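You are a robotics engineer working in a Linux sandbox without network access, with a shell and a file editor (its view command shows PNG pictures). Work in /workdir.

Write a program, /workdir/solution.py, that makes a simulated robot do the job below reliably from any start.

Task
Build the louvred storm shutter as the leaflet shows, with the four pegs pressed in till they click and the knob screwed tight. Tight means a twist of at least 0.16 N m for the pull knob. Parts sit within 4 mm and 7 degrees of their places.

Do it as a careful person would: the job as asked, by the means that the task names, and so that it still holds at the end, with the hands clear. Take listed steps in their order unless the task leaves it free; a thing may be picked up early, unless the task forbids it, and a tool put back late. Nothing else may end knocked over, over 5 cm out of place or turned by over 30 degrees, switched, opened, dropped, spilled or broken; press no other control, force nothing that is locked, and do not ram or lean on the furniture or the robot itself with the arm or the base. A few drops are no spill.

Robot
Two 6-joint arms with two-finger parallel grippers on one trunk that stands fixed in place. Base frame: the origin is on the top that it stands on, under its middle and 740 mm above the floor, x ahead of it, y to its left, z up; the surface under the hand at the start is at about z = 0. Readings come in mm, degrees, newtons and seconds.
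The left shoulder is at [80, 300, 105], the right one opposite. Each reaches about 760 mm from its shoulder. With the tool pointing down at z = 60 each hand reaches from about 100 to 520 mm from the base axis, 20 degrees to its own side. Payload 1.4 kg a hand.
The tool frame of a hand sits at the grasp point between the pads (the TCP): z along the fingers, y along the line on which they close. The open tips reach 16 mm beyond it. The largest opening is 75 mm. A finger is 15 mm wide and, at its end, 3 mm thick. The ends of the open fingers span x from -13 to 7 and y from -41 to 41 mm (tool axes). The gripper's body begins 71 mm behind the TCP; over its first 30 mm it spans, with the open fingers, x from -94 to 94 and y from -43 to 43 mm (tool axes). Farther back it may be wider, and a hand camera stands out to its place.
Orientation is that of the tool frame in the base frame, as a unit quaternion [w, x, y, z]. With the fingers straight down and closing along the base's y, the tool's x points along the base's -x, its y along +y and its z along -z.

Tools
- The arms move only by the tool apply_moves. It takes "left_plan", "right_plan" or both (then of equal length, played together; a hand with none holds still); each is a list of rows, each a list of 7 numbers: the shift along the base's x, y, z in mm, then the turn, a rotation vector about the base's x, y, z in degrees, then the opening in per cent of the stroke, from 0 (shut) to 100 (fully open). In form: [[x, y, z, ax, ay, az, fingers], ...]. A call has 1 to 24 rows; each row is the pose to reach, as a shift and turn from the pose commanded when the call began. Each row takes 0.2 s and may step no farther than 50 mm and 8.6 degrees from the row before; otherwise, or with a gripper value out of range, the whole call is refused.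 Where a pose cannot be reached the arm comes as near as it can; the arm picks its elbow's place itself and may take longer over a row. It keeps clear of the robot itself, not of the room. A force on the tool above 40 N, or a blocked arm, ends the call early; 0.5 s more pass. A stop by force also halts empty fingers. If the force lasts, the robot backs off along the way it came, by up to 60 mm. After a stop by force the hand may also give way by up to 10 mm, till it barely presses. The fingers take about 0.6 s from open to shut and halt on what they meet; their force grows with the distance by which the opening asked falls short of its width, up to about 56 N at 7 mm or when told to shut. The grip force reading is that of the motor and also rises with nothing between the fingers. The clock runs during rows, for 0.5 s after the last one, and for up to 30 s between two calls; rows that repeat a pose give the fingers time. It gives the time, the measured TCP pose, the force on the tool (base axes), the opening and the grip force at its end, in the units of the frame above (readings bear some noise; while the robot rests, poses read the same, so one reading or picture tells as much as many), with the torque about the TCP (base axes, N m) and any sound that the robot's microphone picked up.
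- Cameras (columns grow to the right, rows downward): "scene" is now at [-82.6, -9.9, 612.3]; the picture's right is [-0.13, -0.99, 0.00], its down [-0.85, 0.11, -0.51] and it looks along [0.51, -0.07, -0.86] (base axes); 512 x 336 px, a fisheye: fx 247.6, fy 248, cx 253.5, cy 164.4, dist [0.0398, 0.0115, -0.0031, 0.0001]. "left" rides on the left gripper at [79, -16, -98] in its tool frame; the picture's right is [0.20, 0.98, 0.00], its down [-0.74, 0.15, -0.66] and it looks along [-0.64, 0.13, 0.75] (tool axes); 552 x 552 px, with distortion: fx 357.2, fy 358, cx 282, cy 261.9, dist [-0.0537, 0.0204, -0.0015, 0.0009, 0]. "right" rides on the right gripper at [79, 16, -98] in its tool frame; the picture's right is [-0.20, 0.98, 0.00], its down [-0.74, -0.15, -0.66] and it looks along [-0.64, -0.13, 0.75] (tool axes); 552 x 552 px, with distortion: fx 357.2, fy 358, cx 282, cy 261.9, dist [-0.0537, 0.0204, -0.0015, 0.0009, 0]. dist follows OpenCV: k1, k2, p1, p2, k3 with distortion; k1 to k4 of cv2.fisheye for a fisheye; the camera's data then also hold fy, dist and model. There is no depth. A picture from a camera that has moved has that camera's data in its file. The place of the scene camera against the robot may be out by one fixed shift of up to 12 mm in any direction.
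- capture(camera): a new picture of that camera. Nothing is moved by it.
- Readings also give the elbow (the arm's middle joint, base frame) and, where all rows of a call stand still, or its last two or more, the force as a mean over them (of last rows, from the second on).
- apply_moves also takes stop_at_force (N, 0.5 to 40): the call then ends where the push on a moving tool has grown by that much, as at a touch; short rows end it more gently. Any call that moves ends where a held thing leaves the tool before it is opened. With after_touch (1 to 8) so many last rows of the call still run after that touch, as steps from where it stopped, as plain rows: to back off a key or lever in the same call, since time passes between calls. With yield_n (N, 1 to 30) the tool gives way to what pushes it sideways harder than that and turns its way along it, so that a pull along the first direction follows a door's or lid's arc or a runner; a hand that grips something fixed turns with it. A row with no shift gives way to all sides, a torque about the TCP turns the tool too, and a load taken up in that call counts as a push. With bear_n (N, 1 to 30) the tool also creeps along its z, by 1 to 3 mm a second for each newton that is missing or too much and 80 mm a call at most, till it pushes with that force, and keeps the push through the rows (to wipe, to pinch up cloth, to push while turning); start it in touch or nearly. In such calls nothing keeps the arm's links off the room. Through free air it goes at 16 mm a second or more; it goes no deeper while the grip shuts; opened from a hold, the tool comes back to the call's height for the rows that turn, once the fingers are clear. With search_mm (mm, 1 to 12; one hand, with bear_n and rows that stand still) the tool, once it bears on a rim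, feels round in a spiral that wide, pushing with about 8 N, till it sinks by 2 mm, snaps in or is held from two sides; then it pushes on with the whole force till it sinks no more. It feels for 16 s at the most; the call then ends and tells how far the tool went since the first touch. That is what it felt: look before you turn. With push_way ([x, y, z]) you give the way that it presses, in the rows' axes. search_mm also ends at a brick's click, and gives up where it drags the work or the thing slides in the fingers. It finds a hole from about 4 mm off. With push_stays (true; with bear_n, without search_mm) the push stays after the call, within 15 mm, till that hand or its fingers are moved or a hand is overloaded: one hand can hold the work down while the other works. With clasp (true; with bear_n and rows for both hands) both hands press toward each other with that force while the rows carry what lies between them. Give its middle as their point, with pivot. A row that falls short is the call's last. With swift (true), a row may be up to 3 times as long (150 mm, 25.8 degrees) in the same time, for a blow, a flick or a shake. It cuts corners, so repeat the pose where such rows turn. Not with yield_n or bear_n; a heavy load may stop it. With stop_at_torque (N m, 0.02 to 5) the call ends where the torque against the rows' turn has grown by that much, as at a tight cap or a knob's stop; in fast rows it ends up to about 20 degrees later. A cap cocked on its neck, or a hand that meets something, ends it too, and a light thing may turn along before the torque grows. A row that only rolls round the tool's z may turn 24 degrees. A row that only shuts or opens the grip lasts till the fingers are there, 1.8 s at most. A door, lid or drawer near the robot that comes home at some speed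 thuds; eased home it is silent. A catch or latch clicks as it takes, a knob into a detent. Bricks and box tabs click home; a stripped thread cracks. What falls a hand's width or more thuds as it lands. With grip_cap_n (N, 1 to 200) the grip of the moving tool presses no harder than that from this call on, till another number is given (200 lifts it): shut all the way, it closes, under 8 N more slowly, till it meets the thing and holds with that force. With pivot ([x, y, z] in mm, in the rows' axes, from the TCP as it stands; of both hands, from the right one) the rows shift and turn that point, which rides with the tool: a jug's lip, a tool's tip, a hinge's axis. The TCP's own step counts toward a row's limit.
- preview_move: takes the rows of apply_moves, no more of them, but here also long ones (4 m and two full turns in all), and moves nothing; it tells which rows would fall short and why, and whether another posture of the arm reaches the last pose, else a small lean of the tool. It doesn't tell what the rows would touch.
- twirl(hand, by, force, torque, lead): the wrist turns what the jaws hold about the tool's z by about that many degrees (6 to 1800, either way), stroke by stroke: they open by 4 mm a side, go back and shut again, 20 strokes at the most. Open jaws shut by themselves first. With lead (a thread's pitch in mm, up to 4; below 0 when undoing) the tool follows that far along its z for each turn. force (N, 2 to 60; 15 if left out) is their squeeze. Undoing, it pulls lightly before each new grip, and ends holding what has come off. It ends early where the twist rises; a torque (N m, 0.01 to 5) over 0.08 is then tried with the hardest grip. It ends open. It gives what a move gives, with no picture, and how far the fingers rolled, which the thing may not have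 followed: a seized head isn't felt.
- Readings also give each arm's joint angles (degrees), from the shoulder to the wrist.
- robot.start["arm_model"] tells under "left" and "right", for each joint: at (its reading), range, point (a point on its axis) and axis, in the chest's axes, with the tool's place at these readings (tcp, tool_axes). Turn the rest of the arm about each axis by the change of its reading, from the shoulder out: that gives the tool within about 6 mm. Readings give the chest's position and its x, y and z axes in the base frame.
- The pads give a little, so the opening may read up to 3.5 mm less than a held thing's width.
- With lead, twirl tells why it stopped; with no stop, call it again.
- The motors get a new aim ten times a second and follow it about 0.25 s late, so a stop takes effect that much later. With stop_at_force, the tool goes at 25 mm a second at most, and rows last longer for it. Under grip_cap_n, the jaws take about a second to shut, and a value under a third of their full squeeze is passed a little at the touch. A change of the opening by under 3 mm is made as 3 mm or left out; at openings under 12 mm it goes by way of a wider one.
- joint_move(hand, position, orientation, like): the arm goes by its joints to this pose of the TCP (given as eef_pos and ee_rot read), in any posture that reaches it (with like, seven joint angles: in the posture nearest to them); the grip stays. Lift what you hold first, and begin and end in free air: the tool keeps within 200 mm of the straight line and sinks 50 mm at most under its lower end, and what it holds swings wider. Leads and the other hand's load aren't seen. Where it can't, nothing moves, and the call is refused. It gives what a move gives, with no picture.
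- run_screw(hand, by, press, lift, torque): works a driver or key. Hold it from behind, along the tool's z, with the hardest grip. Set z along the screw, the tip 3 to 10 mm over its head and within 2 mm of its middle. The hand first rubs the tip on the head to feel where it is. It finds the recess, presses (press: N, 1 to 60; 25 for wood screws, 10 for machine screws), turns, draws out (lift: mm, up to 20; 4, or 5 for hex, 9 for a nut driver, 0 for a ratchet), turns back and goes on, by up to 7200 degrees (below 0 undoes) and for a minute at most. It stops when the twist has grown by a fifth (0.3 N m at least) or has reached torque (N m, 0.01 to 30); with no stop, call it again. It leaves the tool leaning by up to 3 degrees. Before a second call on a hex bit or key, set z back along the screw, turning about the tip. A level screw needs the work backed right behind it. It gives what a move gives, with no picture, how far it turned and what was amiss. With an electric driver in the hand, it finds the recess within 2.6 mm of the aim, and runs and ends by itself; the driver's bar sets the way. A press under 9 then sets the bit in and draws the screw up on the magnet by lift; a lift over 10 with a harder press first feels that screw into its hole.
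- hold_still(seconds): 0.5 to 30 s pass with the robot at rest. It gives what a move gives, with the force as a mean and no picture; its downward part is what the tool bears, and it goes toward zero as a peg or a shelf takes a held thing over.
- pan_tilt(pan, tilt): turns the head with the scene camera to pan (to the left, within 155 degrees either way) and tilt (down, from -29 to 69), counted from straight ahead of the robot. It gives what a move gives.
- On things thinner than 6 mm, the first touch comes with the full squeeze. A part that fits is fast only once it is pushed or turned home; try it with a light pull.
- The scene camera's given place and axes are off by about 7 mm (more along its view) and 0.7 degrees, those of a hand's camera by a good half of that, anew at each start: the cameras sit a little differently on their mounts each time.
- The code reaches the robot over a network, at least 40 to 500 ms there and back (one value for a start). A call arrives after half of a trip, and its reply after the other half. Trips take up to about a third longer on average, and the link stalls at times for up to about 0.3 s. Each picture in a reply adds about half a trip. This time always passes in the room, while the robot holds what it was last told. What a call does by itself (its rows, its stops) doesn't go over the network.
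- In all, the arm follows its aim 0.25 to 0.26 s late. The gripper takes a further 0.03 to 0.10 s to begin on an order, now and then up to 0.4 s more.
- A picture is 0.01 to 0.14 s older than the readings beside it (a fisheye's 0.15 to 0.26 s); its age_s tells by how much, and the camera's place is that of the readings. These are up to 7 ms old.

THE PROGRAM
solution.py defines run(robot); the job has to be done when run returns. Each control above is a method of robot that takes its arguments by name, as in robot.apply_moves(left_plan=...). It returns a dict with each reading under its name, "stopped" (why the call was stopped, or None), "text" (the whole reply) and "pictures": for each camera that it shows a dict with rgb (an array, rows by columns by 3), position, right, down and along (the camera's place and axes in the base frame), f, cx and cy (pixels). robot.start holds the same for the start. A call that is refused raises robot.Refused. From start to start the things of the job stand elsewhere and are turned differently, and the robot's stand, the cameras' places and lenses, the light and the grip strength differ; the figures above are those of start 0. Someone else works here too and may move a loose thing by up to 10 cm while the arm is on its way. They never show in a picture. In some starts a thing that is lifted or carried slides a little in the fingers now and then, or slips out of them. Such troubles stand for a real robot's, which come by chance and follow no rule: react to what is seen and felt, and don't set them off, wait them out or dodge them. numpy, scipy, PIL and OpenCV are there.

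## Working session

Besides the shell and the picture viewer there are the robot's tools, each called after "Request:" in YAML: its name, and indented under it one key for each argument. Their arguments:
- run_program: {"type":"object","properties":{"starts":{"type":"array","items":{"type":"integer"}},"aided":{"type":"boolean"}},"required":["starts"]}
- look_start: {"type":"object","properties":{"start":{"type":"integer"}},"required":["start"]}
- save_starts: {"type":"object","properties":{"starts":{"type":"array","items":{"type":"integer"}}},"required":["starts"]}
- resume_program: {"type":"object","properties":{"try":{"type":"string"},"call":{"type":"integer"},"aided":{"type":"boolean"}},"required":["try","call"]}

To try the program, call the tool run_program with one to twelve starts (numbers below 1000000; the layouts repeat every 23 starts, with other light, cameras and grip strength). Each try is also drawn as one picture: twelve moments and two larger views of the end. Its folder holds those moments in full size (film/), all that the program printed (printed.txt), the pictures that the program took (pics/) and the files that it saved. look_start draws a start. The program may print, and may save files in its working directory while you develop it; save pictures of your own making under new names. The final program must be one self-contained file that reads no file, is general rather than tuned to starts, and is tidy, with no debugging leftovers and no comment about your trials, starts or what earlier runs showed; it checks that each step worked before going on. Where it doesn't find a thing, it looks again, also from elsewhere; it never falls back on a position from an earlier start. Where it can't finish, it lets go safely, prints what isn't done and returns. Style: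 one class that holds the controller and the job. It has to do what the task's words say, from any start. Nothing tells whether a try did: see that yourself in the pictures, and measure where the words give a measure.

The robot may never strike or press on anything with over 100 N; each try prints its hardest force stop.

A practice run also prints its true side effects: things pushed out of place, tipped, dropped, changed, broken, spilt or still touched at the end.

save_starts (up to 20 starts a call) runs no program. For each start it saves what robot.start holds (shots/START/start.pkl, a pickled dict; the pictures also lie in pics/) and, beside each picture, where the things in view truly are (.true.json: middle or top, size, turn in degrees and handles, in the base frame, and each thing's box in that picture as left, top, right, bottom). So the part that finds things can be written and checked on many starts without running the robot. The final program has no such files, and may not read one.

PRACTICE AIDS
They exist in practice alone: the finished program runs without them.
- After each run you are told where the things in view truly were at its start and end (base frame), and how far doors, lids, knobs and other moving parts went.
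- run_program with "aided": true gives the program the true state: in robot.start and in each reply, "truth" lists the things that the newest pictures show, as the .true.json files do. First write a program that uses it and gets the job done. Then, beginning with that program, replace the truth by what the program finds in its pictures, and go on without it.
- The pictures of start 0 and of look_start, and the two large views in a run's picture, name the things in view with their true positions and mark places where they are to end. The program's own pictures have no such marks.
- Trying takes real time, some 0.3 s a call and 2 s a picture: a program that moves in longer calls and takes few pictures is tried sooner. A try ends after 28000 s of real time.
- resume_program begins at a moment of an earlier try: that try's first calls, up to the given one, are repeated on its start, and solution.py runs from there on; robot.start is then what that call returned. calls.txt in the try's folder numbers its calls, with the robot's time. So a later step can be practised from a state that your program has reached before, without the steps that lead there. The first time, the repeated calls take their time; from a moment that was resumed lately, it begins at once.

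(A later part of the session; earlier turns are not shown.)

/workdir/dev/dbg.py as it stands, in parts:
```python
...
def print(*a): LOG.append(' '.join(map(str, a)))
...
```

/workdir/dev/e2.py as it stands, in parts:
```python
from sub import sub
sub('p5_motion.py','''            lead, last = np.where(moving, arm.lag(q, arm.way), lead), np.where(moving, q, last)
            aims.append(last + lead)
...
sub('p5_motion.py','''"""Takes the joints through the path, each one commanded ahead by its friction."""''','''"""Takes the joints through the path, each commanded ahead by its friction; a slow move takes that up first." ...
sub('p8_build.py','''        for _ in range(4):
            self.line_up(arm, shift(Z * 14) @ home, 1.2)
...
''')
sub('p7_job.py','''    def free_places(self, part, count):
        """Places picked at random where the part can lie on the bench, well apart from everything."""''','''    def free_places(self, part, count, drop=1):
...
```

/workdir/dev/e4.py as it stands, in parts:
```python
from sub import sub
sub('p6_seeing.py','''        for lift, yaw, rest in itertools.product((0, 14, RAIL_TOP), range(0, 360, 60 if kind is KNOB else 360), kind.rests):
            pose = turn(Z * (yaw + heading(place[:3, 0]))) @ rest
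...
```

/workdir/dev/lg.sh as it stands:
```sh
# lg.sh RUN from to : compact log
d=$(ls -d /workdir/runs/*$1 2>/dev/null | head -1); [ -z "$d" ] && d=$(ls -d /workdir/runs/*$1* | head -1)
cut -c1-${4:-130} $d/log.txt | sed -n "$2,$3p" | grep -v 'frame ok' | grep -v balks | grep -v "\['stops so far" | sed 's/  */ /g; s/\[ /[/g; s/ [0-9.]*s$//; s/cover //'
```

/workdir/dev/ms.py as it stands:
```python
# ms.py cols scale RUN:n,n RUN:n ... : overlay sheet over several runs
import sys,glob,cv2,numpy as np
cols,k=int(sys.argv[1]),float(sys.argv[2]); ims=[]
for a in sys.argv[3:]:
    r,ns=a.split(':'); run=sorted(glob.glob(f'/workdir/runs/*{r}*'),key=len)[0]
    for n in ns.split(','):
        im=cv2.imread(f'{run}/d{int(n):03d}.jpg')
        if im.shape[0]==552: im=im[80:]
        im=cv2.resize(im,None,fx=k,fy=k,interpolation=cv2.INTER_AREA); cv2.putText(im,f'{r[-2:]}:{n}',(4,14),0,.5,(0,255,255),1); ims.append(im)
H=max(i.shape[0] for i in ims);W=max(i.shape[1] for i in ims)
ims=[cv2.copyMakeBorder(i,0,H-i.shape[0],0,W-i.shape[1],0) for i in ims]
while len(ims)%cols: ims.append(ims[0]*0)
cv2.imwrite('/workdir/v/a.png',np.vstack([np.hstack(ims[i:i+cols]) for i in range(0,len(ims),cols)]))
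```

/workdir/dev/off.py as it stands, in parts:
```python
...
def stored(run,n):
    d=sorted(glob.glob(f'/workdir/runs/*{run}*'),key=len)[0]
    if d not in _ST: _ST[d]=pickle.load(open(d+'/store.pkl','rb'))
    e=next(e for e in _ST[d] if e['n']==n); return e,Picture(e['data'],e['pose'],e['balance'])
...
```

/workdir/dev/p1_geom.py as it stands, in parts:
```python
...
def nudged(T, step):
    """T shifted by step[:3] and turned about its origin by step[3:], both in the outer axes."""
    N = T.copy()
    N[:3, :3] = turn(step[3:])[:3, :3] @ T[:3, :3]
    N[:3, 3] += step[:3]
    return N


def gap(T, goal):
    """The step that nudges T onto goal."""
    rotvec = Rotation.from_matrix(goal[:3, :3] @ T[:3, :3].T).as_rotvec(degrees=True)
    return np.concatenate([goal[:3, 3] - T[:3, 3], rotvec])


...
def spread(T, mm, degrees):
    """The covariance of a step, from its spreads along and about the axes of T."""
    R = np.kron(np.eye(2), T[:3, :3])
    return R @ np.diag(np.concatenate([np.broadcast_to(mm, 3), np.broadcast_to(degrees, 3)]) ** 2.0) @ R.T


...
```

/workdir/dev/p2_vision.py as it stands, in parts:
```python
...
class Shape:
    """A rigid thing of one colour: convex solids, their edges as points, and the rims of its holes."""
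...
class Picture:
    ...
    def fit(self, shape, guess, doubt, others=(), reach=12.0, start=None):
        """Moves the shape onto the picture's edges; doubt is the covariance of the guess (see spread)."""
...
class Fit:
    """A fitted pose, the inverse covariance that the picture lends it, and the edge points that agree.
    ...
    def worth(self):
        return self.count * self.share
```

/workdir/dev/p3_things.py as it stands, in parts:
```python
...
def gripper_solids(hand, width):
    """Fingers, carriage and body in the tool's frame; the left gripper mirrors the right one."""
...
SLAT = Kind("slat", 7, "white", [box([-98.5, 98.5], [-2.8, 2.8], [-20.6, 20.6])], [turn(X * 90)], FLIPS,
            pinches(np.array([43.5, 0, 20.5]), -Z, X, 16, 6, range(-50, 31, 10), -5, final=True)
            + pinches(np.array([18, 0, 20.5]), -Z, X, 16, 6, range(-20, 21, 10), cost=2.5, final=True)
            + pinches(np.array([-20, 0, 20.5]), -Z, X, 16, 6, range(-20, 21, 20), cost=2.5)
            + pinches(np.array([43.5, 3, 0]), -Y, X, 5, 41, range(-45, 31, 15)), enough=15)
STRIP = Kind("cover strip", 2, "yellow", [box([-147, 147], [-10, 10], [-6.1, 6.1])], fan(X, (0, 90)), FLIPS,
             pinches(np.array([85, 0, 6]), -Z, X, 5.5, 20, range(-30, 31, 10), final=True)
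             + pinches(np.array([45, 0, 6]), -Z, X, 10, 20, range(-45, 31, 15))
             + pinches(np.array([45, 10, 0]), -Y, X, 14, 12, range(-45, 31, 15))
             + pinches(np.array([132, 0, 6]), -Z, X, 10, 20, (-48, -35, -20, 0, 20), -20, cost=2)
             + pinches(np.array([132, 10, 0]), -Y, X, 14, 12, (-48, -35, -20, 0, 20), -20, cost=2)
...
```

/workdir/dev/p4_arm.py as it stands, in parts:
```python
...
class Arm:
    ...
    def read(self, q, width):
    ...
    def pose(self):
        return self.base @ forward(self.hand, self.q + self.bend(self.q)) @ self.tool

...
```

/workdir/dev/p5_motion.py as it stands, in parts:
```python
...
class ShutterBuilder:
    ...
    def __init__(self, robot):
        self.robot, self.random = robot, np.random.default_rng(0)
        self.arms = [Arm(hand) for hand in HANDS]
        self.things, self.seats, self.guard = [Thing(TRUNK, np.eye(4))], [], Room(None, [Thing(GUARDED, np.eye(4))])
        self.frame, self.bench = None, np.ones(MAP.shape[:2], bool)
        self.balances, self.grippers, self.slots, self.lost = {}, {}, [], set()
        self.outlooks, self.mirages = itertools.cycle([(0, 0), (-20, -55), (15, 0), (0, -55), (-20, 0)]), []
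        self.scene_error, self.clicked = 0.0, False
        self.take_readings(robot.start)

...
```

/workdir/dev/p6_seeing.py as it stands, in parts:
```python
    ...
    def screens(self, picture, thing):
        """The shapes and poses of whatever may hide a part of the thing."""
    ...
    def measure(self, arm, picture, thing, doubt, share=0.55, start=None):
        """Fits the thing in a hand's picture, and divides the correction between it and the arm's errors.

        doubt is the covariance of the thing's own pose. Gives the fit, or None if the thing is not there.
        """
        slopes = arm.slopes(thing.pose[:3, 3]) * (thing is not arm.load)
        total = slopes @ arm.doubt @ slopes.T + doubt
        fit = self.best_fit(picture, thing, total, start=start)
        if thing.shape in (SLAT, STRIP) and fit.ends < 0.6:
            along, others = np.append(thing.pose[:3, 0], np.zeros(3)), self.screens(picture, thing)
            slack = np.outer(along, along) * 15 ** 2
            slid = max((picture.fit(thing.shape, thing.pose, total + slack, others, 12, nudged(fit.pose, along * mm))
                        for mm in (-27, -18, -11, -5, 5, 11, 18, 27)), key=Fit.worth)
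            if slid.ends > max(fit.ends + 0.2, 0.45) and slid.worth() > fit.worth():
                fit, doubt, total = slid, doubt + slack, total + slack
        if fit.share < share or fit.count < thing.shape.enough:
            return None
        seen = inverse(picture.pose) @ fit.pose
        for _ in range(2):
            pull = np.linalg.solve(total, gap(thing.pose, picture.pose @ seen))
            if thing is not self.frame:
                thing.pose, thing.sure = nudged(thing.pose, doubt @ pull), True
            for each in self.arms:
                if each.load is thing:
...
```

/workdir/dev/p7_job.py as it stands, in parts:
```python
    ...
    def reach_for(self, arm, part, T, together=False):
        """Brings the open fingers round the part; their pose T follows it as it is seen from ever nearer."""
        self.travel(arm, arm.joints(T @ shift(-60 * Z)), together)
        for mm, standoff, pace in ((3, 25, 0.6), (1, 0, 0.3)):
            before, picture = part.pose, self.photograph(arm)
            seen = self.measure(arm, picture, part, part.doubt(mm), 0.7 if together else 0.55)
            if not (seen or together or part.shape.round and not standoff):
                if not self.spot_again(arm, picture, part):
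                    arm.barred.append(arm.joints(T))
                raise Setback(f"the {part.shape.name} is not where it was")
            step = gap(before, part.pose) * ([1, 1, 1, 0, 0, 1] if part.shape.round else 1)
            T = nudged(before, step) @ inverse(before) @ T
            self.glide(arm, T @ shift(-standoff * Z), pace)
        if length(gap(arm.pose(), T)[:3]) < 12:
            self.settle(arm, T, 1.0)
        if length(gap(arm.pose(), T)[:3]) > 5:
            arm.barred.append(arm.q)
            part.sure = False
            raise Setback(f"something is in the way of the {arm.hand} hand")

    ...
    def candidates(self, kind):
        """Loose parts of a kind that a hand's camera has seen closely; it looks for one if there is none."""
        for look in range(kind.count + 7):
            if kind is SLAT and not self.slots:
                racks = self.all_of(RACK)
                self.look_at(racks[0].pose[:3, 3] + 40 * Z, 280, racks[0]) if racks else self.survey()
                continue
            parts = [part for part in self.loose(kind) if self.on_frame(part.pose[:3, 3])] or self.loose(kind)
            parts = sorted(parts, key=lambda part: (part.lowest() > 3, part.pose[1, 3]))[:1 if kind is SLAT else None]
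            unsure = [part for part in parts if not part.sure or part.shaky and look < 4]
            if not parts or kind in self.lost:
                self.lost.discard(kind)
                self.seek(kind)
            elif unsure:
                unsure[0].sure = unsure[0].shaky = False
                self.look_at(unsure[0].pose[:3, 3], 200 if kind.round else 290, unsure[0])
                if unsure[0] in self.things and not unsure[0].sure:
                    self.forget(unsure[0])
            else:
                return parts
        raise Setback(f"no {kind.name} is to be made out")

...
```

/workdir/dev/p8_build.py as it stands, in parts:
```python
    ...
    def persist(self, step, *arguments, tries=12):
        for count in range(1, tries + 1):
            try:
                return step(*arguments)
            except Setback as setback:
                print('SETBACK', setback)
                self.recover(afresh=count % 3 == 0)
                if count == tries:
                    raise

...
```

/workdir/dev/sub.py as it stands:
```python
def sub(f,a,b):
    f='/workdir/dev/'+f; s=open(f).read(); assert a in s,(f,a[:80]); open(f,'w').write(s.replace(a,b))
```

View /workdir/v/a.png

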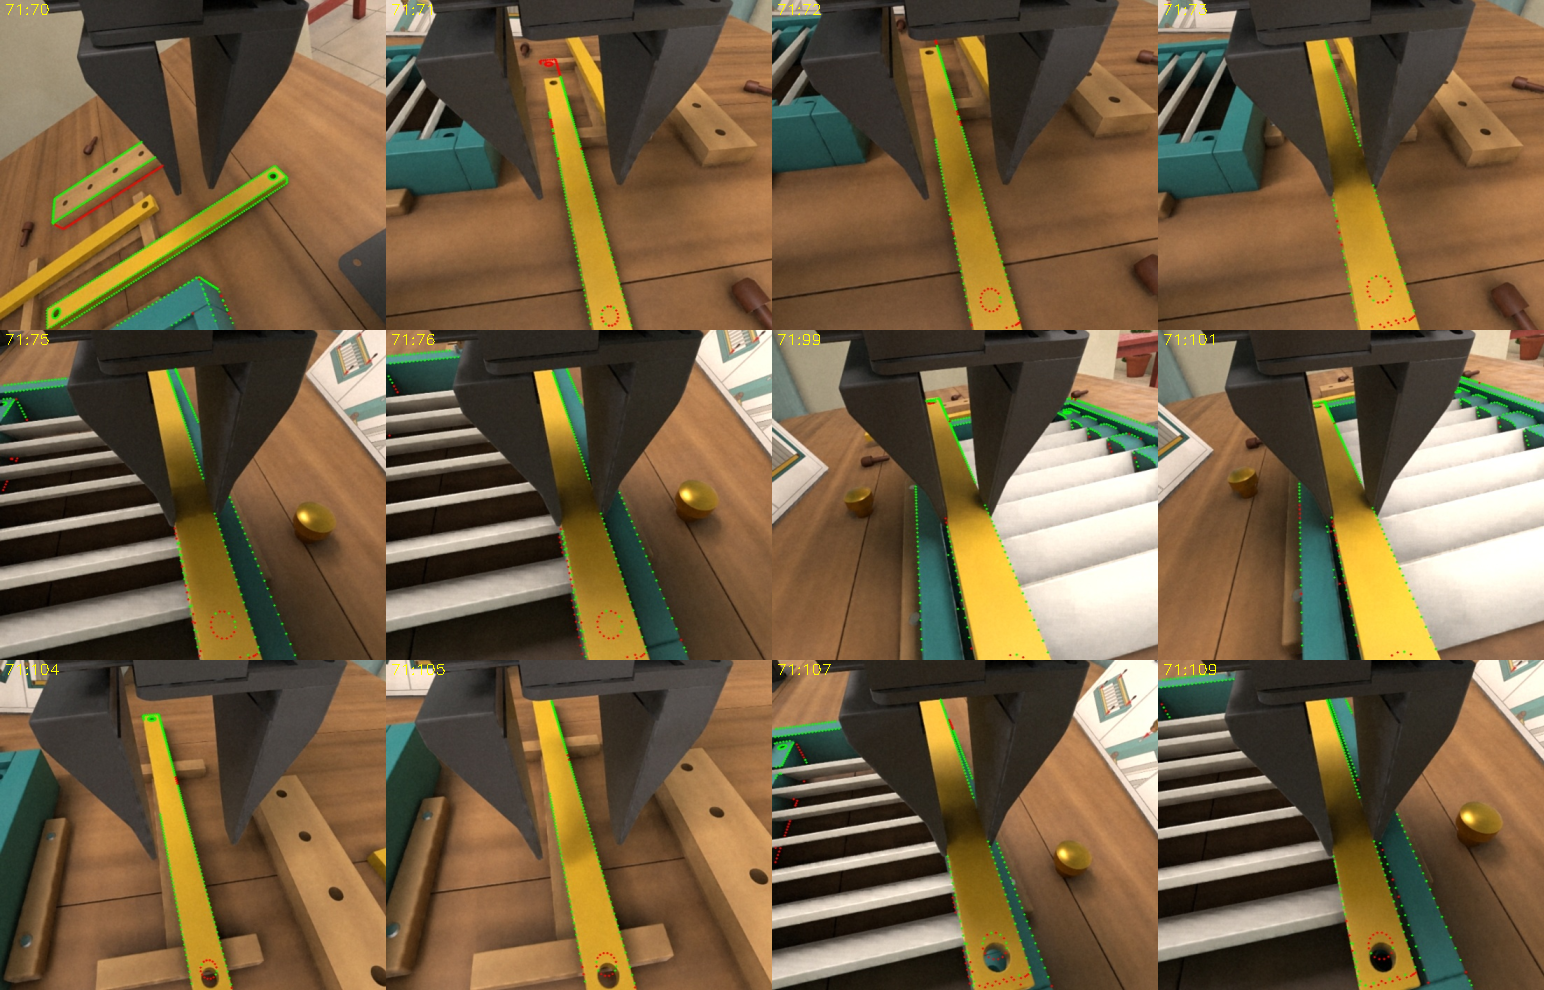

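```bash
cd /workdir/dev; cat p2_vision.py
```

```text
# ---------------------------------------------------------------- shapes and their fit to pictures

def box(x, y, z):
    return np.array(list(itertools.product(x, y, z)), float)


def prism(outline, x):
    return np.array([[a, y, z] for a in x for y, z in outline], float)


def lathe(profile, centre=(0, 0), sides=20):
    """The corners of a body turned about z; profile lists (radius, z)."""
    a = np.linspace(0, 2 * np.pi, sides, endpoint=False)
    grow = 2 / (1 + math.cos(math.pi / sides))
    return np.array([[centre[0] + r * grow * math.cos(t), centre[1] + r * grow * math.sin(t), z]
                     for r, z in profile for t in a])


class Shape:
    """A rigid thing of one colour: convex solids, their edges as points, and the rims of its holes."""

    def __init__(self, colour, solids, step=3.0, holes=(), enough=25):
        self.colour, self.solids, self.corners, self.enough = colour, solids, np.vstack(solids), enough
        self.radius = np.linalg.norm(self.corners, axis=1).max()
        self.boxes = np.array([[corners.min(0), corners.max(0)] for corners in solids])
        faces, samples = [], []
        for corners in solids:
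            hull = ConvexHull(corners)
            faces.append(np.unique(hull.equations.round(5), axis=0))
            for i, j in itertools.product(range(len(hull.simplices)), range(3)):
                k = hull.neighbors[i, j]
                n1, n2 = hull.equations[i, :3], hull.equations[k, :3]
                if k > i and n1 @ n2 < 0.999:
                    a, b = corners[np.delete(hull.simplices[i], j)]
                    count = max(1, round(length(b - a) / step))
                    samples += [[a + (b - a) * (n + 0.5) / count, unit(b - a), n1, n2] for n in range(count)]
        most = max(map(len, faces))
        self.planes = np.array([np.vstack([f] + [f[:1]] * (most - len(f))) for f in faces], np.float32)
        rims = []
        for centre, radius, up in holes:
            for t in np.linspace(0, 2 * np.pi, 16, endpoint=False):
                out = np.array([math.cos(t), math.sin(t), 0.0])
                rims.append([centre + radius * out, cross(Z, out), up * Z, -out])
        self.points, self.tangents, self.left, self.right = np.array(samples + rims).transpose(1, 0, 2)
        self.rim = np.arange(len(self.points)) >= len(samples)

    def hit(self, T, origin, rays, margin=0.0):
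        """For each ray: how far it goes till it meets the shape at pose T, and the normal there."""
        normals = self.planes[..., :3] @ T[:3, :3].T.astype(np.float32)
        outside = (self.planes[..., :3] @ apply(inverse(T), origin) + self.planes[..., 3] - margin).astype(np.float32)
        slope = np.einsum("sfk,mk->sfm", normals, rays.astype(np.float32), optimize=True)
        slope[np.abs(slope) < 1e-7] = 1e-7
        reach = -outside[..., None] / slope
        entry = np.where(slope < 0, reach, -np.inf)
        near, far = entry.max(1), np.where(slope > 0, reach, np.inf).min(1)
        near[(near > far) | (near < 0)] = np.inf
        solid, each = near.argmin(0), np.arange(len(rays))
        return near[solid, each], normals[solid, entry[solid, :, each].argmax(1)]

    def footprint(self, T, cell):
        """A filter for maps seen from above that answers to the shape at T, and to nothing round it."""
        half = int(np.linalg.norm(apply(T, self.corners)[:, :2], axis=1).max() / cell) + 8
        inside = np.zeros((2 * half + 1, 2 * half + 1), np.uint8)
        for solid in self.solids:
            outline = np.round((apply(T, solid)[:, 1::-1] / cell + half) * 16).astype(np.int32)
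            cv2.fillConvexPoly(inside, cv2.convexHull(outline), 1, shift=4)
        ring = cv2.dilate(inside, np.ones((13, 13))) - cv2.dilate(inside, np.ones((7, 7)))
        return (inside / inside.sum() - ring / ring.sum()).astype(np.float32)


class Picture:
    """A camera's picture, balanced by the bench's colour, with the camera's lens and pose."""

    def __init__(self, data, pose, balance=None):
        self.pose, self.fisheye = pose, data["model"] == "fisheye"
        self.K = np.array([[data["f"], 0, data["cx"]], [0, data["fy"], data["cy"]], [0, 0, 1.0]])
        self.dist = np.asarray(data["dist"], float)
        self.rgb = cv2.GaussianBlur(data["rgb"].astype(np.float32), (0, 0), 0.6)
        self.size = np.array(self.rgb.shape[1::-1])
        log = np.log(self.rgb + 4)
        red, blue = log[..., 0] - log[..., 1], log[..., 2] - log[..., 1]
        if balance is None:
            bench = (red > 0.15) & (red < 0.55) & (blue < -0.25) & (blue > -0.75)
            balance = (0, 0, 4.7)
            if bench.any():
                balance = np.median(red[bench]) - 0.3, np.median(blue[bench]) + 0.39, np.median(log[bench, 1])
        self.balance, self.wood = balance, unit(np.exp([0.3 + balance[0], 0, balance[1] - 0.39]))
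        self.red, self.blue, self.light = red - balance[0], blue - balance[1], log[..., 1]
        self.masks = {}

    def mask(self, colour):
        """How surely each pixel has this colour, from 0 to 1."""
        if colour not in self.masks:
            def over(value, threshold, width):
                return np.clip((value - threshold) / width + 0.5, 0, 1)
            red, blue = self.red, self.blue
            if colour == "teal":
                mask = over(-red, 0.36, 0.3)
            elif colour == "yellow":
                mask = over(-blue, 0.72, 0.25)
            elif colour in ("brown", "dark brown"):
                mask = over(red + 0.77 * blue, 0.075, 0.09) * over(red, 0.14, 0.1)
                if self.fisheye or colour == "dark brown":
                    dark = over(self.balance[2] - self.light, 1.0, 0.3)
                    mask = np.maximum(mask, dark * over(red, 0.3, 0.12) * over(blue, -0.75, 0.2))
            elif colour == "wood":
                mask = over(-np.abs(red - 0.27), -0.17, 0.06) * over(-np.abs(blue + 0.4), -0.16, 0.06)
            elif colour == "pale":
                wood = self.mask("wood")
                usual = cv2.blur(self.light * wood, (101, 101)) / (cv2.blur(wood, (101, 101)) + 1e-4)
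                mask = over(self.light - usual - 2 * (red - 0.3), 0.22, 0.35) * wood
            elif colour == "bright":
                mask = self.mask("white") * over(self.light - cv2.blur(self.light, (9, 9)), 0.1, 0.25)
            elif colour == "white":
                mask = over(blue, -0.27, 0.14) * over(red, -0.16, 0.15) * over(-red, -0.2, 0.12)
            else:
                mask = over(-self.light, -4.55, 0.3) * over(blue, -0.3, 0.15) * over(red, -0.25, 0.15)
            self.masks[colour] = mask.astype(np.float32)
        return self.masks[colour]

    def project(self, points):
        """Pixels of points given in the base frame; far outside the picture for what it cannot show."""
        p = apply(inverse(self.pose), points)
        ahead = np.maximum(p[..., 2], 1e-3)
        x, y = p[..., 0] / ahead, p[..., 1] / ahead
        r2, k = x * x + y * y + 1e-12, self.dist
        if self.fisheye:
            t = np.arctan(np.sqrt(r2))
            scale = t * (1 + k[0] * t ** 2 + k[1] * t ** 4 + k[2] * t ** 6 + k[3] * t ** 8) / np.sqrt(r2)
            x, y = x * scale, y * scale
        else:
            r2 = np.minimum(r2, 2.0)
            scale = 1 + k[0] * r2 + k[1] * r2 ** 2 + k[4] * r2 ** 3
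            near = r2 < 2.0
            x, y = (x * scale + near * (2 * k[2] * x * y + k[3] * (r2 + 2 * x * x)),
                    y * scale + near * (2 * k[3] * x * y + k[2] * (r2 + 2 * y * y)))
        return np.stack([self.K[0, 0] * x + self.K[0, 2], self.K[1, 1] * y + self.K[1, 2]], -1)

    def rays(self, pixels):
        undistort = cv2.fisheye.undistortPoints if self.fisheye else cv2.undistortPoints
        flat = undistort(np.asarray(pixels, float).reshape(-1, 1, 2), self.K, self.dist)[:, 0]
        rays = np.column_stack([flat, np.ones(len(flat))]) @ self.pose[:3, :3].T
        return rays / np.linalg.norm(rays, axis=1, keepdims=True)

    def on_level(self, pixels, z):
        """Where the sight lines of these pixels meet the height z."""
        rays, eye = self.rays(pixels), self.pose[:3, 3]
        return eye + rays * ((z - eye[2]) / np.minimum(rays[:, 2], -0.02))[:, None]

    def shows(self, pixels, border=3):
        return ((pixels >= border) & (pixels <= self.size - 1 - border)).all(-1)

    def sample(self, image, pixels):
        pixels = np.clip(pixels, -9, 9999).astype(np.float32)
        return cv2.remap(image, pixels[..., 0], pixels[..., 1], cv2.INTER_LINEAR, borderMode=cv2.BORDER_REPLICATE)

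    def hidden(self, points, others, slack=1.0, margin=0.0):
        """Which points lie behind one of the others, a list of (shape, pose), grown by the margin."""
        eye = self.pose[:3, 3]
        depth = np.linalg.norm(points - eye, axis=1)
        covered = np.zeros(len(points), bool)
        for shape, T in others if len(points) else ():
            covered |= shape.hit(T, eye, (points - eye) / depth[:, None], margin)[0] < depth - slack
        return covered

    def edges(self, shape, T, others):
        """The edge points of the shape at T that can be seen: their indices and sides.

        The side is 1 or -1 for a point of the outline (which way the shape lies), and 0 for a crease.
        """
        eye = self.pose[:3, 3]
        points = apply(T, shape.points)
        depth = np.linalg.norm(points - eye, axis=1)
        sight = (points - eye) / depth[:, None]
        own = sight @ T[:3, :3]
        facing1, facing2 = (own * shape.left).sum(1), (own * shape.right).sum(1)
        sharp = (shape.left * shape.right).sum(1) < 0.6
        wanted = np.where(shape.rim, facing1 < -0.25, (facing1 * facing2 < 0) | (sharp & (facing1 < 0)))
        across = cross(sight, shape.tangents @ T[:3, :3].T)
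        spread = np.linalg.norm(across, axis=1)
        index = np.flatnonzero(wanted & (spread > 0.15) & self.shows(self.project(points)))
        if not len(index):
            return index, index
        depth, points = depth[index], points[index]
        probes = sight[index] + np.array([-2.2, -0.4, 0.4, 2.2])[:, None, None] * (
            across[index] / spread[index, None] / self.K[0, 0])
        far, normal = shape.hit(T, eye, probes.reshape(-1, 3))
        far, normal = far.reshape(4, -1), normal.reshape(4, -1, 3)
        met = np.isfinite(far)
        seen = (far[1:3] > depth - 2.5).any(0) & (far[1:3] > depth - 6).all(0) & met[1:3].any(0)
        outline = (met[0] == met[1]) & (met[2] == met[3]) & (met[1] != met[2])
        far = np.minimum(far, 1e5)
        crease = met.all(0) & ((normal[1] * normal[2]).sum(1) < 0.7) & (
            (normal[0] * normal[1]).sum(1) > 0.9) & ((normal[2] * normal[3]).sum(1) > 0.9)
        seen &= outline | (crease & (shape.colour != "dark")) | shape.rim[index]
        for other, U in others:
            near = other.hit(U, eye, probes[[0, 3]].reshape(-1, 3))[0].reshape(2, -1)
            seen &= (near > depth - 1.5).all(0)
            if other.colour == shape.colour:
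                outline &= np.isinf(near).all(0)
        side = np.where(outline, np.where(met[2], 1, -1), 0)
        return index[seen], side[seen]

    def seek_edges(self, colour, pixels, across, side, reach):
        """Looks along each normal for the edge; gives its offset in pixels and how clear it is."""
        pitch = 0.5 if reach < 8 else 1.0
        wing = round(2 / pitch)
        offsets = np.arange(-round(reach / pitch) - wing - 1, round(reach / pitch) + wing + 2) * pitch
        line = pixels[:, None] + offsets[:, None] * across[:, None]
        along = across[:, None, ::-1] * [1, -1]
        rgb = sum(self.sample(self.rgb, line + along * k) for k in (-1.2, 0, 1.2)) / 3
        if colour == "brown":  # by hue rather than by brightness, which shadows change as much
            rgb = 4 * rgb - 3.45 * (rgb @ self.wood)[..., None] * self.wood
        slope, belongs = np.linalg.norm(rgb[:, wing + 1:1 - wing] - rgb[:, wing - 1:-wing - 1], axis=2) / (2 * pitch), 0
        for shade in (colour, "dark brown") if colour == "brown" else (colour,):
            member = sum(self.sample(self.mask(shade), line + along * k) for k in (-1.2, 0, 1.2)) / 3
            before, after = member[:, :-2 * wing], member[:, 2 * wing:]
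            belongs = np.maximum(belongs, np.where(side[:, None], side[:, None] * (after - before), 0.7 * np.maximum(before, after)))
        if reach < 6 and colour == "white":
            belongs = np.maximum(belongs, 0.4 * np.minimum(before, after))
        peak = (slope[:, 1:-1] >= slope[:, :-2]) & (slope[:, 1:-1] > slope[:, 2:])
        offsets = offsets[wing + 1:-wing - 1]
        clear = (belongs * slope ** 2 / (slope ** 2 + 30))[:, 1:-1] * peak
        clear *= self.shows(line[:, wing + 1:-wing - 1], 1)
        best, each = (clear * np.exp(-0.5 * (offsets / reach) ** 2)).argmax(1), np.arange(len(pixels))
        a, b, c = (slope[each, best + k] for k in range(3))
        between = np.clip(0.5 * (a - c) / np.minimum(a - 2 * b + c, -1e-6), -0.5, 0.5)
        return offsets[best] + between * pitch, clear[each, best]

    def normals(self, points, tangents):
        """Pixels of edge points and the edges' normals in the picture."""
        pixels = self.project(points)
        run = self.project(points + 0.2 * tangents) - pixels
        run /= np.linalg.norm(run, axis=1, keepdims=True) + 1e-9
        return pixels, run[:, ::-1] * [-1, 1]

    def fit(self, shape, guess, doubt, others=(), reach=12.0, start=None):
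        """Moves the shape onto the picture's edges; doubt is the covariance of the guess (see spread)."""
        T, trust = guess if start is None else start, np.linalg.inv(doubt)
        result = Fit(guess, np.zeros((6, 6)), np.zeros(1, bool), np.zeros(1, bool))
        reaches = [reach * 0.6 ** n for n in range(9) if reach * 0.6 ** n > 3] + [3.0, 2.0]
        seen_at = None
        for reach in reaches:
            if seen_at is None or np.abs(self.project(apply(T, shape.points[index])) - seen_at).max() > 2:
                index, side = self.edges(shape, T, others)
                if len(index) < 6:
                    return result
                seen_at = self.project(apply(T, shape.points[index]))
            use = (side != 0) | (reach < 6) | ((side != 0).sum() < 12)
            local, tangents = shape.points[index[use]], shape.tangents[index[use]] @ T[:3, :3].T
            pixels, across = self.normals(apply(T, local), tangents)
            offset, clear = self.seek_edges(shape.colour, pixels, across, side[use], reach)
            found = pixels + across * offset[:, None]
            for scale in (0.5, 0.3, 0.2):
                points = apply(T, local)
                pixels = self.project(points)
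                miss = ((found - pixels) * across).sum(1)
                rate = np.column_stack([((self.project(points + 0.1 * e) - pixels) * across).sum(1) * 10
                                        for e in np.eye(3)])
                J = np.hstack([rate, np.radians(cross(points - T[:3, 3], rate))])
                sigma = max(0.5, reach * scale)
                weight = clear * (clear > 0.12) / (1 + (miss / sigma) ** 2) ** 2 / sigma ** 2
                weight /= 2 + len(miss) / 60
                evidence = J.T @ (J * weight[:, None])
                T = nudged(T, np.linalg.solve(evidence + trust, J.T @ (weight * miss) + trust @ gap(T, guess)))
        good = (clear > 0.12) & (np.abs(miss) < max(1.2, 0.6 * np.median(np.linalg.norm(rate, axis=1))))
        result = Fit(T, evidence, good, np.abs(shape.tangents[index[use], 0]) < 0.7)
        result.marks = pixels, found, good, index[use], across
        return result


class Fit:
    """A fitted pose, the inverse covariance that the picture lends it, and the edge points that agree.

    ends is their share among the edges that cross the shape's x axis, and so place a long part lengthwise.
    """

    def __init__(self, pose, evidence, good, crosswise):
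        self.pose, self.evidence, self.count, self.share = pose, evidence, good.sum(), good.mean()
        self.ends = good[crosswise].sum() / max(crosswise.sum(), 8)

    def worth(self):
        return self.count * self.share
```

```bash
cd /workdir/dev; cat > t49.py <<'E'
import sys,glob,re,collections
H=collections.defaultdict(list)
for d in sorted(sum([glob.glob(f'/workdir/runs/{r}_*') for r in sys.argv[1:]],[])):
    L=[l for l in open(d+'/log.txt').read().split('\n') if 'balks' not in l]
    for i,l in enumerate(L):
        if re.match(r'  plan @\[.*?\]>[LR]\d+>',l):
            for k in (1,2,3):
                m=re.match(r'\s+#(\d+) . (slat|cover strip)\*? ok n(\d+) ([\d.]+)/([\d.]+)',L[i+k])
                if m: H[m[2],k].append((float(m[5]),d[-11:].replace('_start',':')+':'+m[1]))
for k,v in H.items():
    print(k,len(v),np.histogram([x[0] for x in v],[0,.15,.25,.35,.45,.55,.75,1.1])[0] if (np:=__import__('numpy')) else 0,[x[1] for x in v if x[0]<.35][:14])
E
python t49.py 036 037
```

```text
('slat', 1) 160 [  0   1   0   2   1   7 149] ['037:61:17']
('slat', 2) 160 [  0   0   0   2   2   6 150] []
('slat', 3) 157 [  4   0   0   0   0   4 149] ['036:57:12', '036:57:19', '036:57:33', '037:65:20']
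('cover strip', 1) 70 [ 6  3  0  2  4  5 50] ['036:46:104', '036:47:99', '036:47:102', '036:54:81', '036:55:100', '036:55:103', '036:56:71', '036:56:74', '037:71:71']
('cover strip', 2) 63 [ 6  0  1  3  1  2 50] ['036:54:82', '036:55:101', '036:55:104', '036:56:82', '037:71:72', '037:71:105', '037:73:86']
('cover strip', 3) 52 [ 5  1  0  1  1  1 43] ['036:46:103', '036:54:83', '036:55:102', '036:58:90', '037:71:73', '037:71:106']
```

```bash
cd /workdir/dev; python ms.py 4 0.7 036_start46:104 036_start47:99,102 036_start54:81 036_start55:100,103 036_start56:71,74,82 037_start73:86 037_start61:17 036_start57:12
```

```text
(no output)
```

View /workdir/v/a.png

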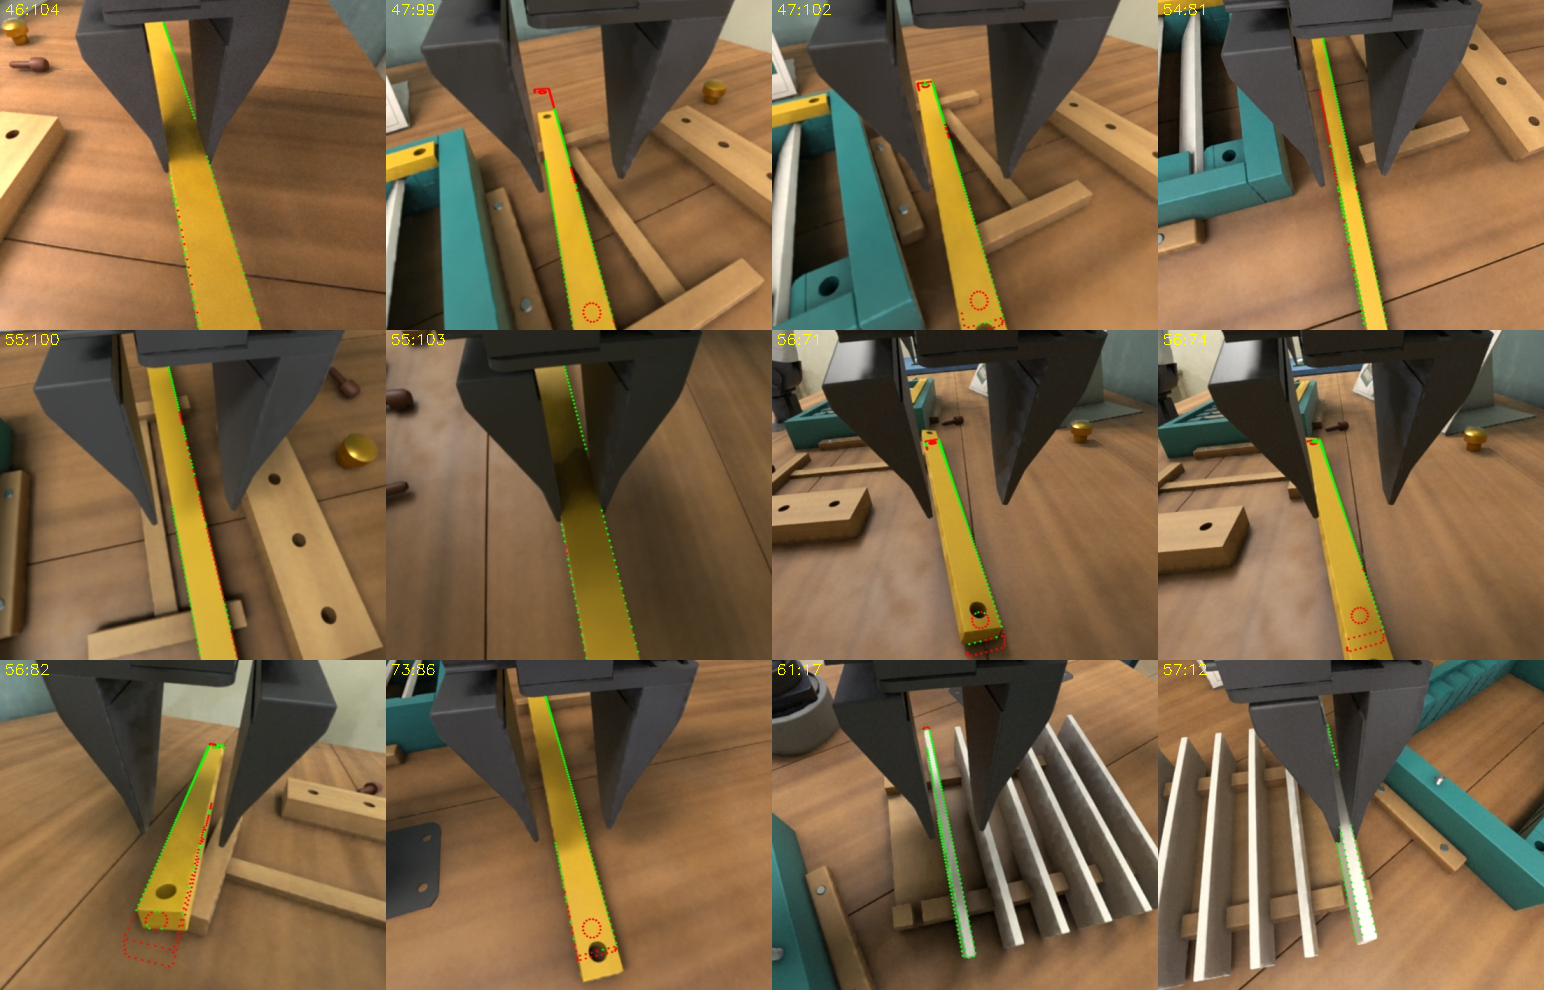

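```bash
cd /workdir/dev; sed -n '/^def stored/,$p' off.py; cat > t50.py <<'E'
from off import *
cases=[('037_start73',86),('036_start56',71),('036_start56',74),('036_start56',82),('037_start71',71),('037_start71',105),('037_start71',107),('036_start47',99),('036_start47',102),('036_start57',12),('037_start61',17)]
for run,n in cases:
    e,p=stored(run,n); m=[m for m in e['meas'] if m['name'] in('cover strip','slat')][-1]; p.pose=m['cam']; sh=STRIP if m['name']!='slat' else SLAT
    others=[(Shape('dark',gripper_solids(e['hand'],round(e['width'])),2.0),e['tool'])]
    total=m['doubt']+spread(m['guess'],.5,.3); along=np.append(m['fit'][:3,0],np.zeros(3)); slack=np.outer(along,along)*25**2
    f0=p.fit(sh,m['guess'],total,others,5,m['fit']); o=[]; t=time.time()
    for reach in (5.9,12):
        fits=[(p.fit(sh,m['guess'],total+slack,others,reach,nudged(m['fit'],along*mm)),mm) for mm in np.arange(-60,61,2.5)]
        for key in (lambda f:f[0].worth(),lambda f:f[0].worth()*(1+f[0].ends)):
            f,mm=max(fits,key=key); o.append(f'{mm:5.1f}>{gap(m["fit"],f.pose)@along:5.1f} {f.share:.2f}/{f.ends:.2f} n{f.count}')
    print(run[-2:],n,f'{f0.share:.2f}/{f0.ends:.2f} n{f0.count} |',' | '.join(o),f'{time.time()-t:.1f}s')
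E
python t50.py
```

```text
def stored(run,n):
    d=sorted(glob.glob(f'/workdir/runs/*{run}*'),key=len)[0]
    if d not in _ST: _ST[d]=pickle.load(open(d+'/store.pkl','rb'))
    e=next(e for e in _ST[d] if e['n']==n); return e,Picture(e['data'],e['pose'],e['balance'])
_ST={}

def _balks(self,arm,path,opening):
    o=[]
    for q in path:
        balls=tool_balls(arm.hand,opening,forward(arm.hand,q)); o.append((self.guard.distances(balls[:,:3])-balls[:,3]).min()<-16)
    return np.array(o)
ShutterBuilder.balks=_balks
73 86 0.69/0.04 n151 | -10.0> -9.9 0.77/0.54 n170 | -10.0> -9.9 0.77/0.54 n170 | -10.0> -9.8 0.78/0.54 n173 | -10.0> -9.8 0.78/0.54 n173 2.7s
56 71 0.66/0.20 n113 | -57.5>-36.5 0.77/0.34 n172 | -57.5>-36.5 0.77/0.34 n172 | -12.5> -5.4 0.76/0.35 n156 | -12.5> -5.4 0.76/0.35 n156 4.1s
56 74 0.68/0.15 n108 | -60.0> -9.4 0.75/0.28 n119 | -17.5>-10.5 0.75/0.30 n119 | -32.5> -8.8 0.75/0.28 n119 | -32.5> -8.8 0.75/0.28 n119 3.4s
56 82 0.54/0.30 n132 |  -7.5> -7.8 0.54/0.35 n135 |  -7.5> -7.8 0.54/0.35 n135 | -55.0> -6.0 0.54/0.30 n134 | -42.5> -8.6 0.53/0.38 n137 2.7s
71 71 0.71/0.00 n145 | -52.5>-41.0 0.98/1.00 n188 | -52.5>-41.0 0.98/1.00 n188 | -45.0>-40.9 0.98/1.00 n189 | -45.0>-40.9 0.98/1.00 n189 3.4s
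71 105 0.89/0.00 n142 | -60.0> -4.1 0.94/0.38 n149 |  -5.0> -4.5 0.95/0.50 n148 | -22.5>  0.9 0.91/0.22 n146 | -22.5>  0.9 0.91/0.22 n146 2.1s
71 107 0.77/0.09 n92 |   2.5>  3.9 0.95/0.90 n97 |   2.5>  3.9 0.95/0.90 n97 |   2.5>  3.8 0.96/0.89 n102 |   2.5>  3.8 0.96/0.89 n102 3.1s
47 99 0.58/0.00 n126 | -60.0>-57.1 0.78/0.43 n143 | -60.0>-57.1 0.78/0.43 n143 | -27.5> -0.0 0.60/0.00 n128 | -27.5> -0.0 0.60/0.00 n128 3.5s
47 102 0.61/0.24 n103 |  15.0> 11.1 0.65/0.35 n115 |  15.0> 11.1 0.65/0.35 n115 |  12.5>  8.7 0.65/0.35 n115 |  12.5>  8.7 0.65/0.35 n115 3.3s
57 12 1.00/0.12 n66 |   2.5>  0.1 1.00/0.12 n68 |   2.5>  0.1 1.00/0.12 n68 | -60.0>  0.1 1.00/0.12 n67 |  -5.0> -3.1 0.96/0.25 n64 2.1s
61 17 0.97/0.25 n160 |  57.5>  0.0 0.98/0.25 n162 |   2.5>  3.5 0.97/0.38 n162 |  45.0>  3.5 0.97/0.38 n166 |  45.0>  3.5 0.97/0.38 n166 2.8s
```

```bash
cd /workdir/dev; cat > e.py <<'E'
from sub import sub
sub('p2_vision.py','''    ends is their share among the edges that cross the shape's x axis, and so place a long part lengthwise.
''','''    ends is their share among the edges that cross the shape's x axis, and so place a long part lengthwise;
    amiss counts the points of those edges that do not agree.
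''')
sub('p2_vision.py','''        self.ends = good[crosswise].sum() / max(crosswise.sum(), 8)
''','''        self.ends, self.amiss = good[crosswise].sum() / max(crosswise.sum(), 8), (~good[crosswise]).sum()
''')
sub('p6_seeing.py','''        if thing.shape in (SLAT, STRIP) and fit.ends < 0.6:
            along, others = np.append(thing.pose[:3, 0], np.zeros(3)), self.screens(picture, thing)
            slack = np.outer(along, along) * 15 ** 2
            slid = max((picture.fit(thing.shape, thing.pose, total + slack, others, 12, nudged(fit.pose, along * mm))
                        for mm in (-27, -18, -11, -5, 5, 11, 18, 27)), key=Fit.worth)
            if slid.ends > max(fit.ends + 0.2, 0.45) and slid.worth() > fit.worth():
                fit, doubt, total = slid, doubt + slack, total + slack
''','''        if thing.shape in (SLAT, STRIP) and fit.ends < 0.6 and fit.share > 0.3:
            along, others, slid = np.append(fit.pose[:3, 0], np.zeros(3)), self.screens(picture, thing), fit
            slack = np.outer(along, along) * 25 ** 2
            for mm in sorted(range(-57, 58, 3) if fit.amiss > 4 else (-18, -9, 9, 18), key=abs):
                trial = picture.fit(thing.shape, thing.pose, total + slack, others, 5.9, nudged(fit.pose, along * mm))
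                if trial.ends > max(fit.ends + 0.2, 0.4) and trial.worth() > slid.worth():
                    slid = trial
                if slid.ends > 0.8:
                    break
            if slid is not fit:
                fit, doubt, total = slid, doubt + slack, total + slack
''')
sub('p7_job.py','''            if not (seen or together or part.shape.round and not standoff):
''','''            if seen and standoff and self.fussy and part.shape is STRIP and seen.ends < 0.35 and seen.amiss > 12:
                seen = None
            if not (seen or together or part.shape.round and not standoff):
''')
sub('p7_job.py','part.shaky and look < 4]','part.shaky and self.fussy and look < 4]')
sub('p8_build.py','''            try:
                return step(*arguments)
''','''            self.fussy = count < 5
            try:
                return step(*arguments)
''')
sub('p5_motion.py','self.scene_error, self.clicked = 0.0, False','self.scene_error, self.clicked, self.fussy = 0.0, False, True')
E
python e.py; sh lg.sh 037_start73 468 512 120;  sh lg.sh 037_start62 105 122 120; sh lg.sh 037_start67 224 240 120
```

```text
 #147 r strip ok n51 0.76/0.4 x11 d [-0.6 -0. -0.2 -0. -0. -0.1]
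 offset [1. -0.77 -0. ]
 #148 r peg* ok n55 0.83/0.9 x1 d [0. -0. 0. -0.2 -0.1 0. ]
 miss 11.0 [1.94 -0.58 -10.73 0.37 0.34 0.18]
 #149 r peg* ok n53 0.82/0.9 x1 d [-0. 0.1 -0.1 -0. -0. 0. ]
 miss 1.7 [-1.08 0.32 -0.79 0.28 0.49 0.07]
 #150 r peg* ok n53 0.82/0.9 x1 d [-0.1 0.2 -0. -0.1 -0.1 0. ]
 miss 0.9 [-0.68 0.19 -0.07 -0.09 0.34 0.17]
 lowered [0.65 0.33 0.27 -0.08 -0.11 0. ]
 lowered [-0. -1.48 3.26 -0.25 -0.09 -0.08]
 #151 r peg* NO n18 0.50/0.6 x4 d [0.2 -0.2 0.1 -0.1 -0.1 0. ]
 #151 r peg* NO n18 0.51/0.6 x14 d [0. -0.1 0.1 -0.5 -0.6 0.5]
 #151 r peg* NO n18 0.50/0.6 x4 d [0.2 -0.2 0.1 -0.1 -0.1 0. ]
 #151 r peg* NO n18 0.55/0.7 x14 d [0. -0.1 0.1 -0.5 -0.7 0.6]
SETBACK the right camera does not make out the peg in the hand
peg 4 t1299 call844
 plan @[214. -390.]>Rh>@[213. -389.] t1299
 #152 r peg* ok n55 0.85/1.0 x1 d [0.1 -0. 0. -0.2 -0.2 0.1]
 miss 20.1 [0.33 1.13 -19.92 0.13 0.72 -0.07]
 #153 r peg* ok n55 0.86/1.0 x1 d [-0.1 0.1 -0. -0.1 -0.1 0. ]
 miss 1.3 [-0.29 0.98 -0.42 0.27 0.38 0.06]
 #154 r strip ok n58 0.92/0.7 x1 d [-0.3 -0. -0. -0. -0. 0. ]
 offset [0.72 -0.77 -0. ]
 #155 r peg* ok n56 0.89/1.0 x1 d [-0.1 0.1 0. -0.1 -0.1 0. ]
 miss 12.4 [0.51 0.14 -12.34 0.38 0.55 0.05]
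 #156 r peg* ok n53 0.84/0.9 x1 d [0. -0. 0. -0.1 -0.1 0. ]
 miss 0.5 [-0.19 0.34 0.09 0.03 0.24 0.23]
 lowered [0.23 -0.25 0.5 -0.06 0.08 -0.15]
 lowered [0.22 0.16 2.05 -0.57 0.33 0.47]
 #157 r peg* NO n17 0.55/0.7 x4 d [0.1 -0.2 0.1 -0.1 -0.1 0. ]
 #157 r peg* NO n17 0.55/0.7 x14 d [0.3 -0.5 0.2 -0.3 -0.2 0. ]
 #157 r peg* NO n17 0.55/0.7 x4 d [0.1 -0.2 0.1 -0.1 -0.1 0. ]
 #157 r peg* NO n17 0.55/0.7 x14 d [0.3 -0.5 0.2 -0.3 -0.2 0. ]
SETBACK the right camera does not make out the peg in the hand
peg 4 t1328 call868
 miss 5.7 [0.03 3.99 -2.64 -0.09 0.23 0.46]
 lowered [0.17 0.69 -1.21 -0.1 0.22 0. ]
 lowered [3.47 -0.33 1.47 -0.69 -0.36 0.32]
 lowered [2.45 -4.11 3.65 -0.33 -1.23 -0.68]
 lowered [0.81 1.13 -0.84 -0.03 -0.08 0.25]
 #38 l slat* NO n12 0.86/0.8 x5 d [0.4 -0.1 0.2 0. -0.2 -0. ]
 #38 l slat* ok n27 0.87/0.7 x5 d [-2.6 -3.4 -3.7 -4.3 3.7 -3.6]
 now [-2.71 -21.93 17.44 -4.34 3.76 -3.26] [28.46 26.47]
 lowered [-1.57 -8.26 4.88 -0.05 1.42 -1.4 ]
SETBACK the left arm cannot reach
slat 4 t317 call198
slat 5 t317 call198
 look_at [361. 468. 30.] slat
 #39 l frame NO n0 0.00/0.0 x2 d [0. 0. 0. 0. 0. 0.]
 #39 l slat ok n202 0.88/1.0 x1 d [0.7 0.5 -0.4 0.8 -0.7 -0.4]
 plan @[362. 469.]>L5>R4>@[329. 53.] t322
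 #40 l slat ok n222 0.94/0.8 x1 d [-0.8 -0.5 2. -1. 0.7 0.1]
 #75 r strip* ok n147 0.96/1.0 x1 d [-0. -0. -0.2 -0. -0.1 0.1]
 now [-2.53 0.78 1.65 0.29 0.1 0.33] [42.52 43.98]
 #76 r strip ok n185 0.98/1.0 x1 d [-2.2 0.7 -0. -0. -0.1 0. ]
 seated [0.65 2.17 -0.03 -0.09 0.01 0.03]
strip 2 t748 call386
 plan @[243. -771.]>R6>@[228. -259.] t748
 #77 r strip ok n141 0.91/0.9 x1 d [-1.9 0.3 0.8 0.3 0.2 -0. ]
 #78 r strip ok n132 0.94/1.0 x1 d [-1.1 0.6 -0. 0.9 0.5 -0.1]
SETBACK the right arm cannot reach
strip 2 t776 call404
 plan @[242. -769.]>Rh>@[228. -259.] t776
 #79 r strip* NO n43 0.54/0.4 x15 d [0.2 2.4 -1.5 0.6 -0.1 0. ]
 #79 r strip* NO n50 0.62/0.4 x25 d [0.8 3.5 1.7 -2.5 1.3 0.6]
 #79 r strip* NO n41 0.52/0.4 x15 d [0.2 2.4 -1.5 0.6 -0. 0. ]
 #79 r strip* ok n49 0.61/0.4 x25 d [0.8 3.3 1.5 -2.3 1.3 0.6]
```

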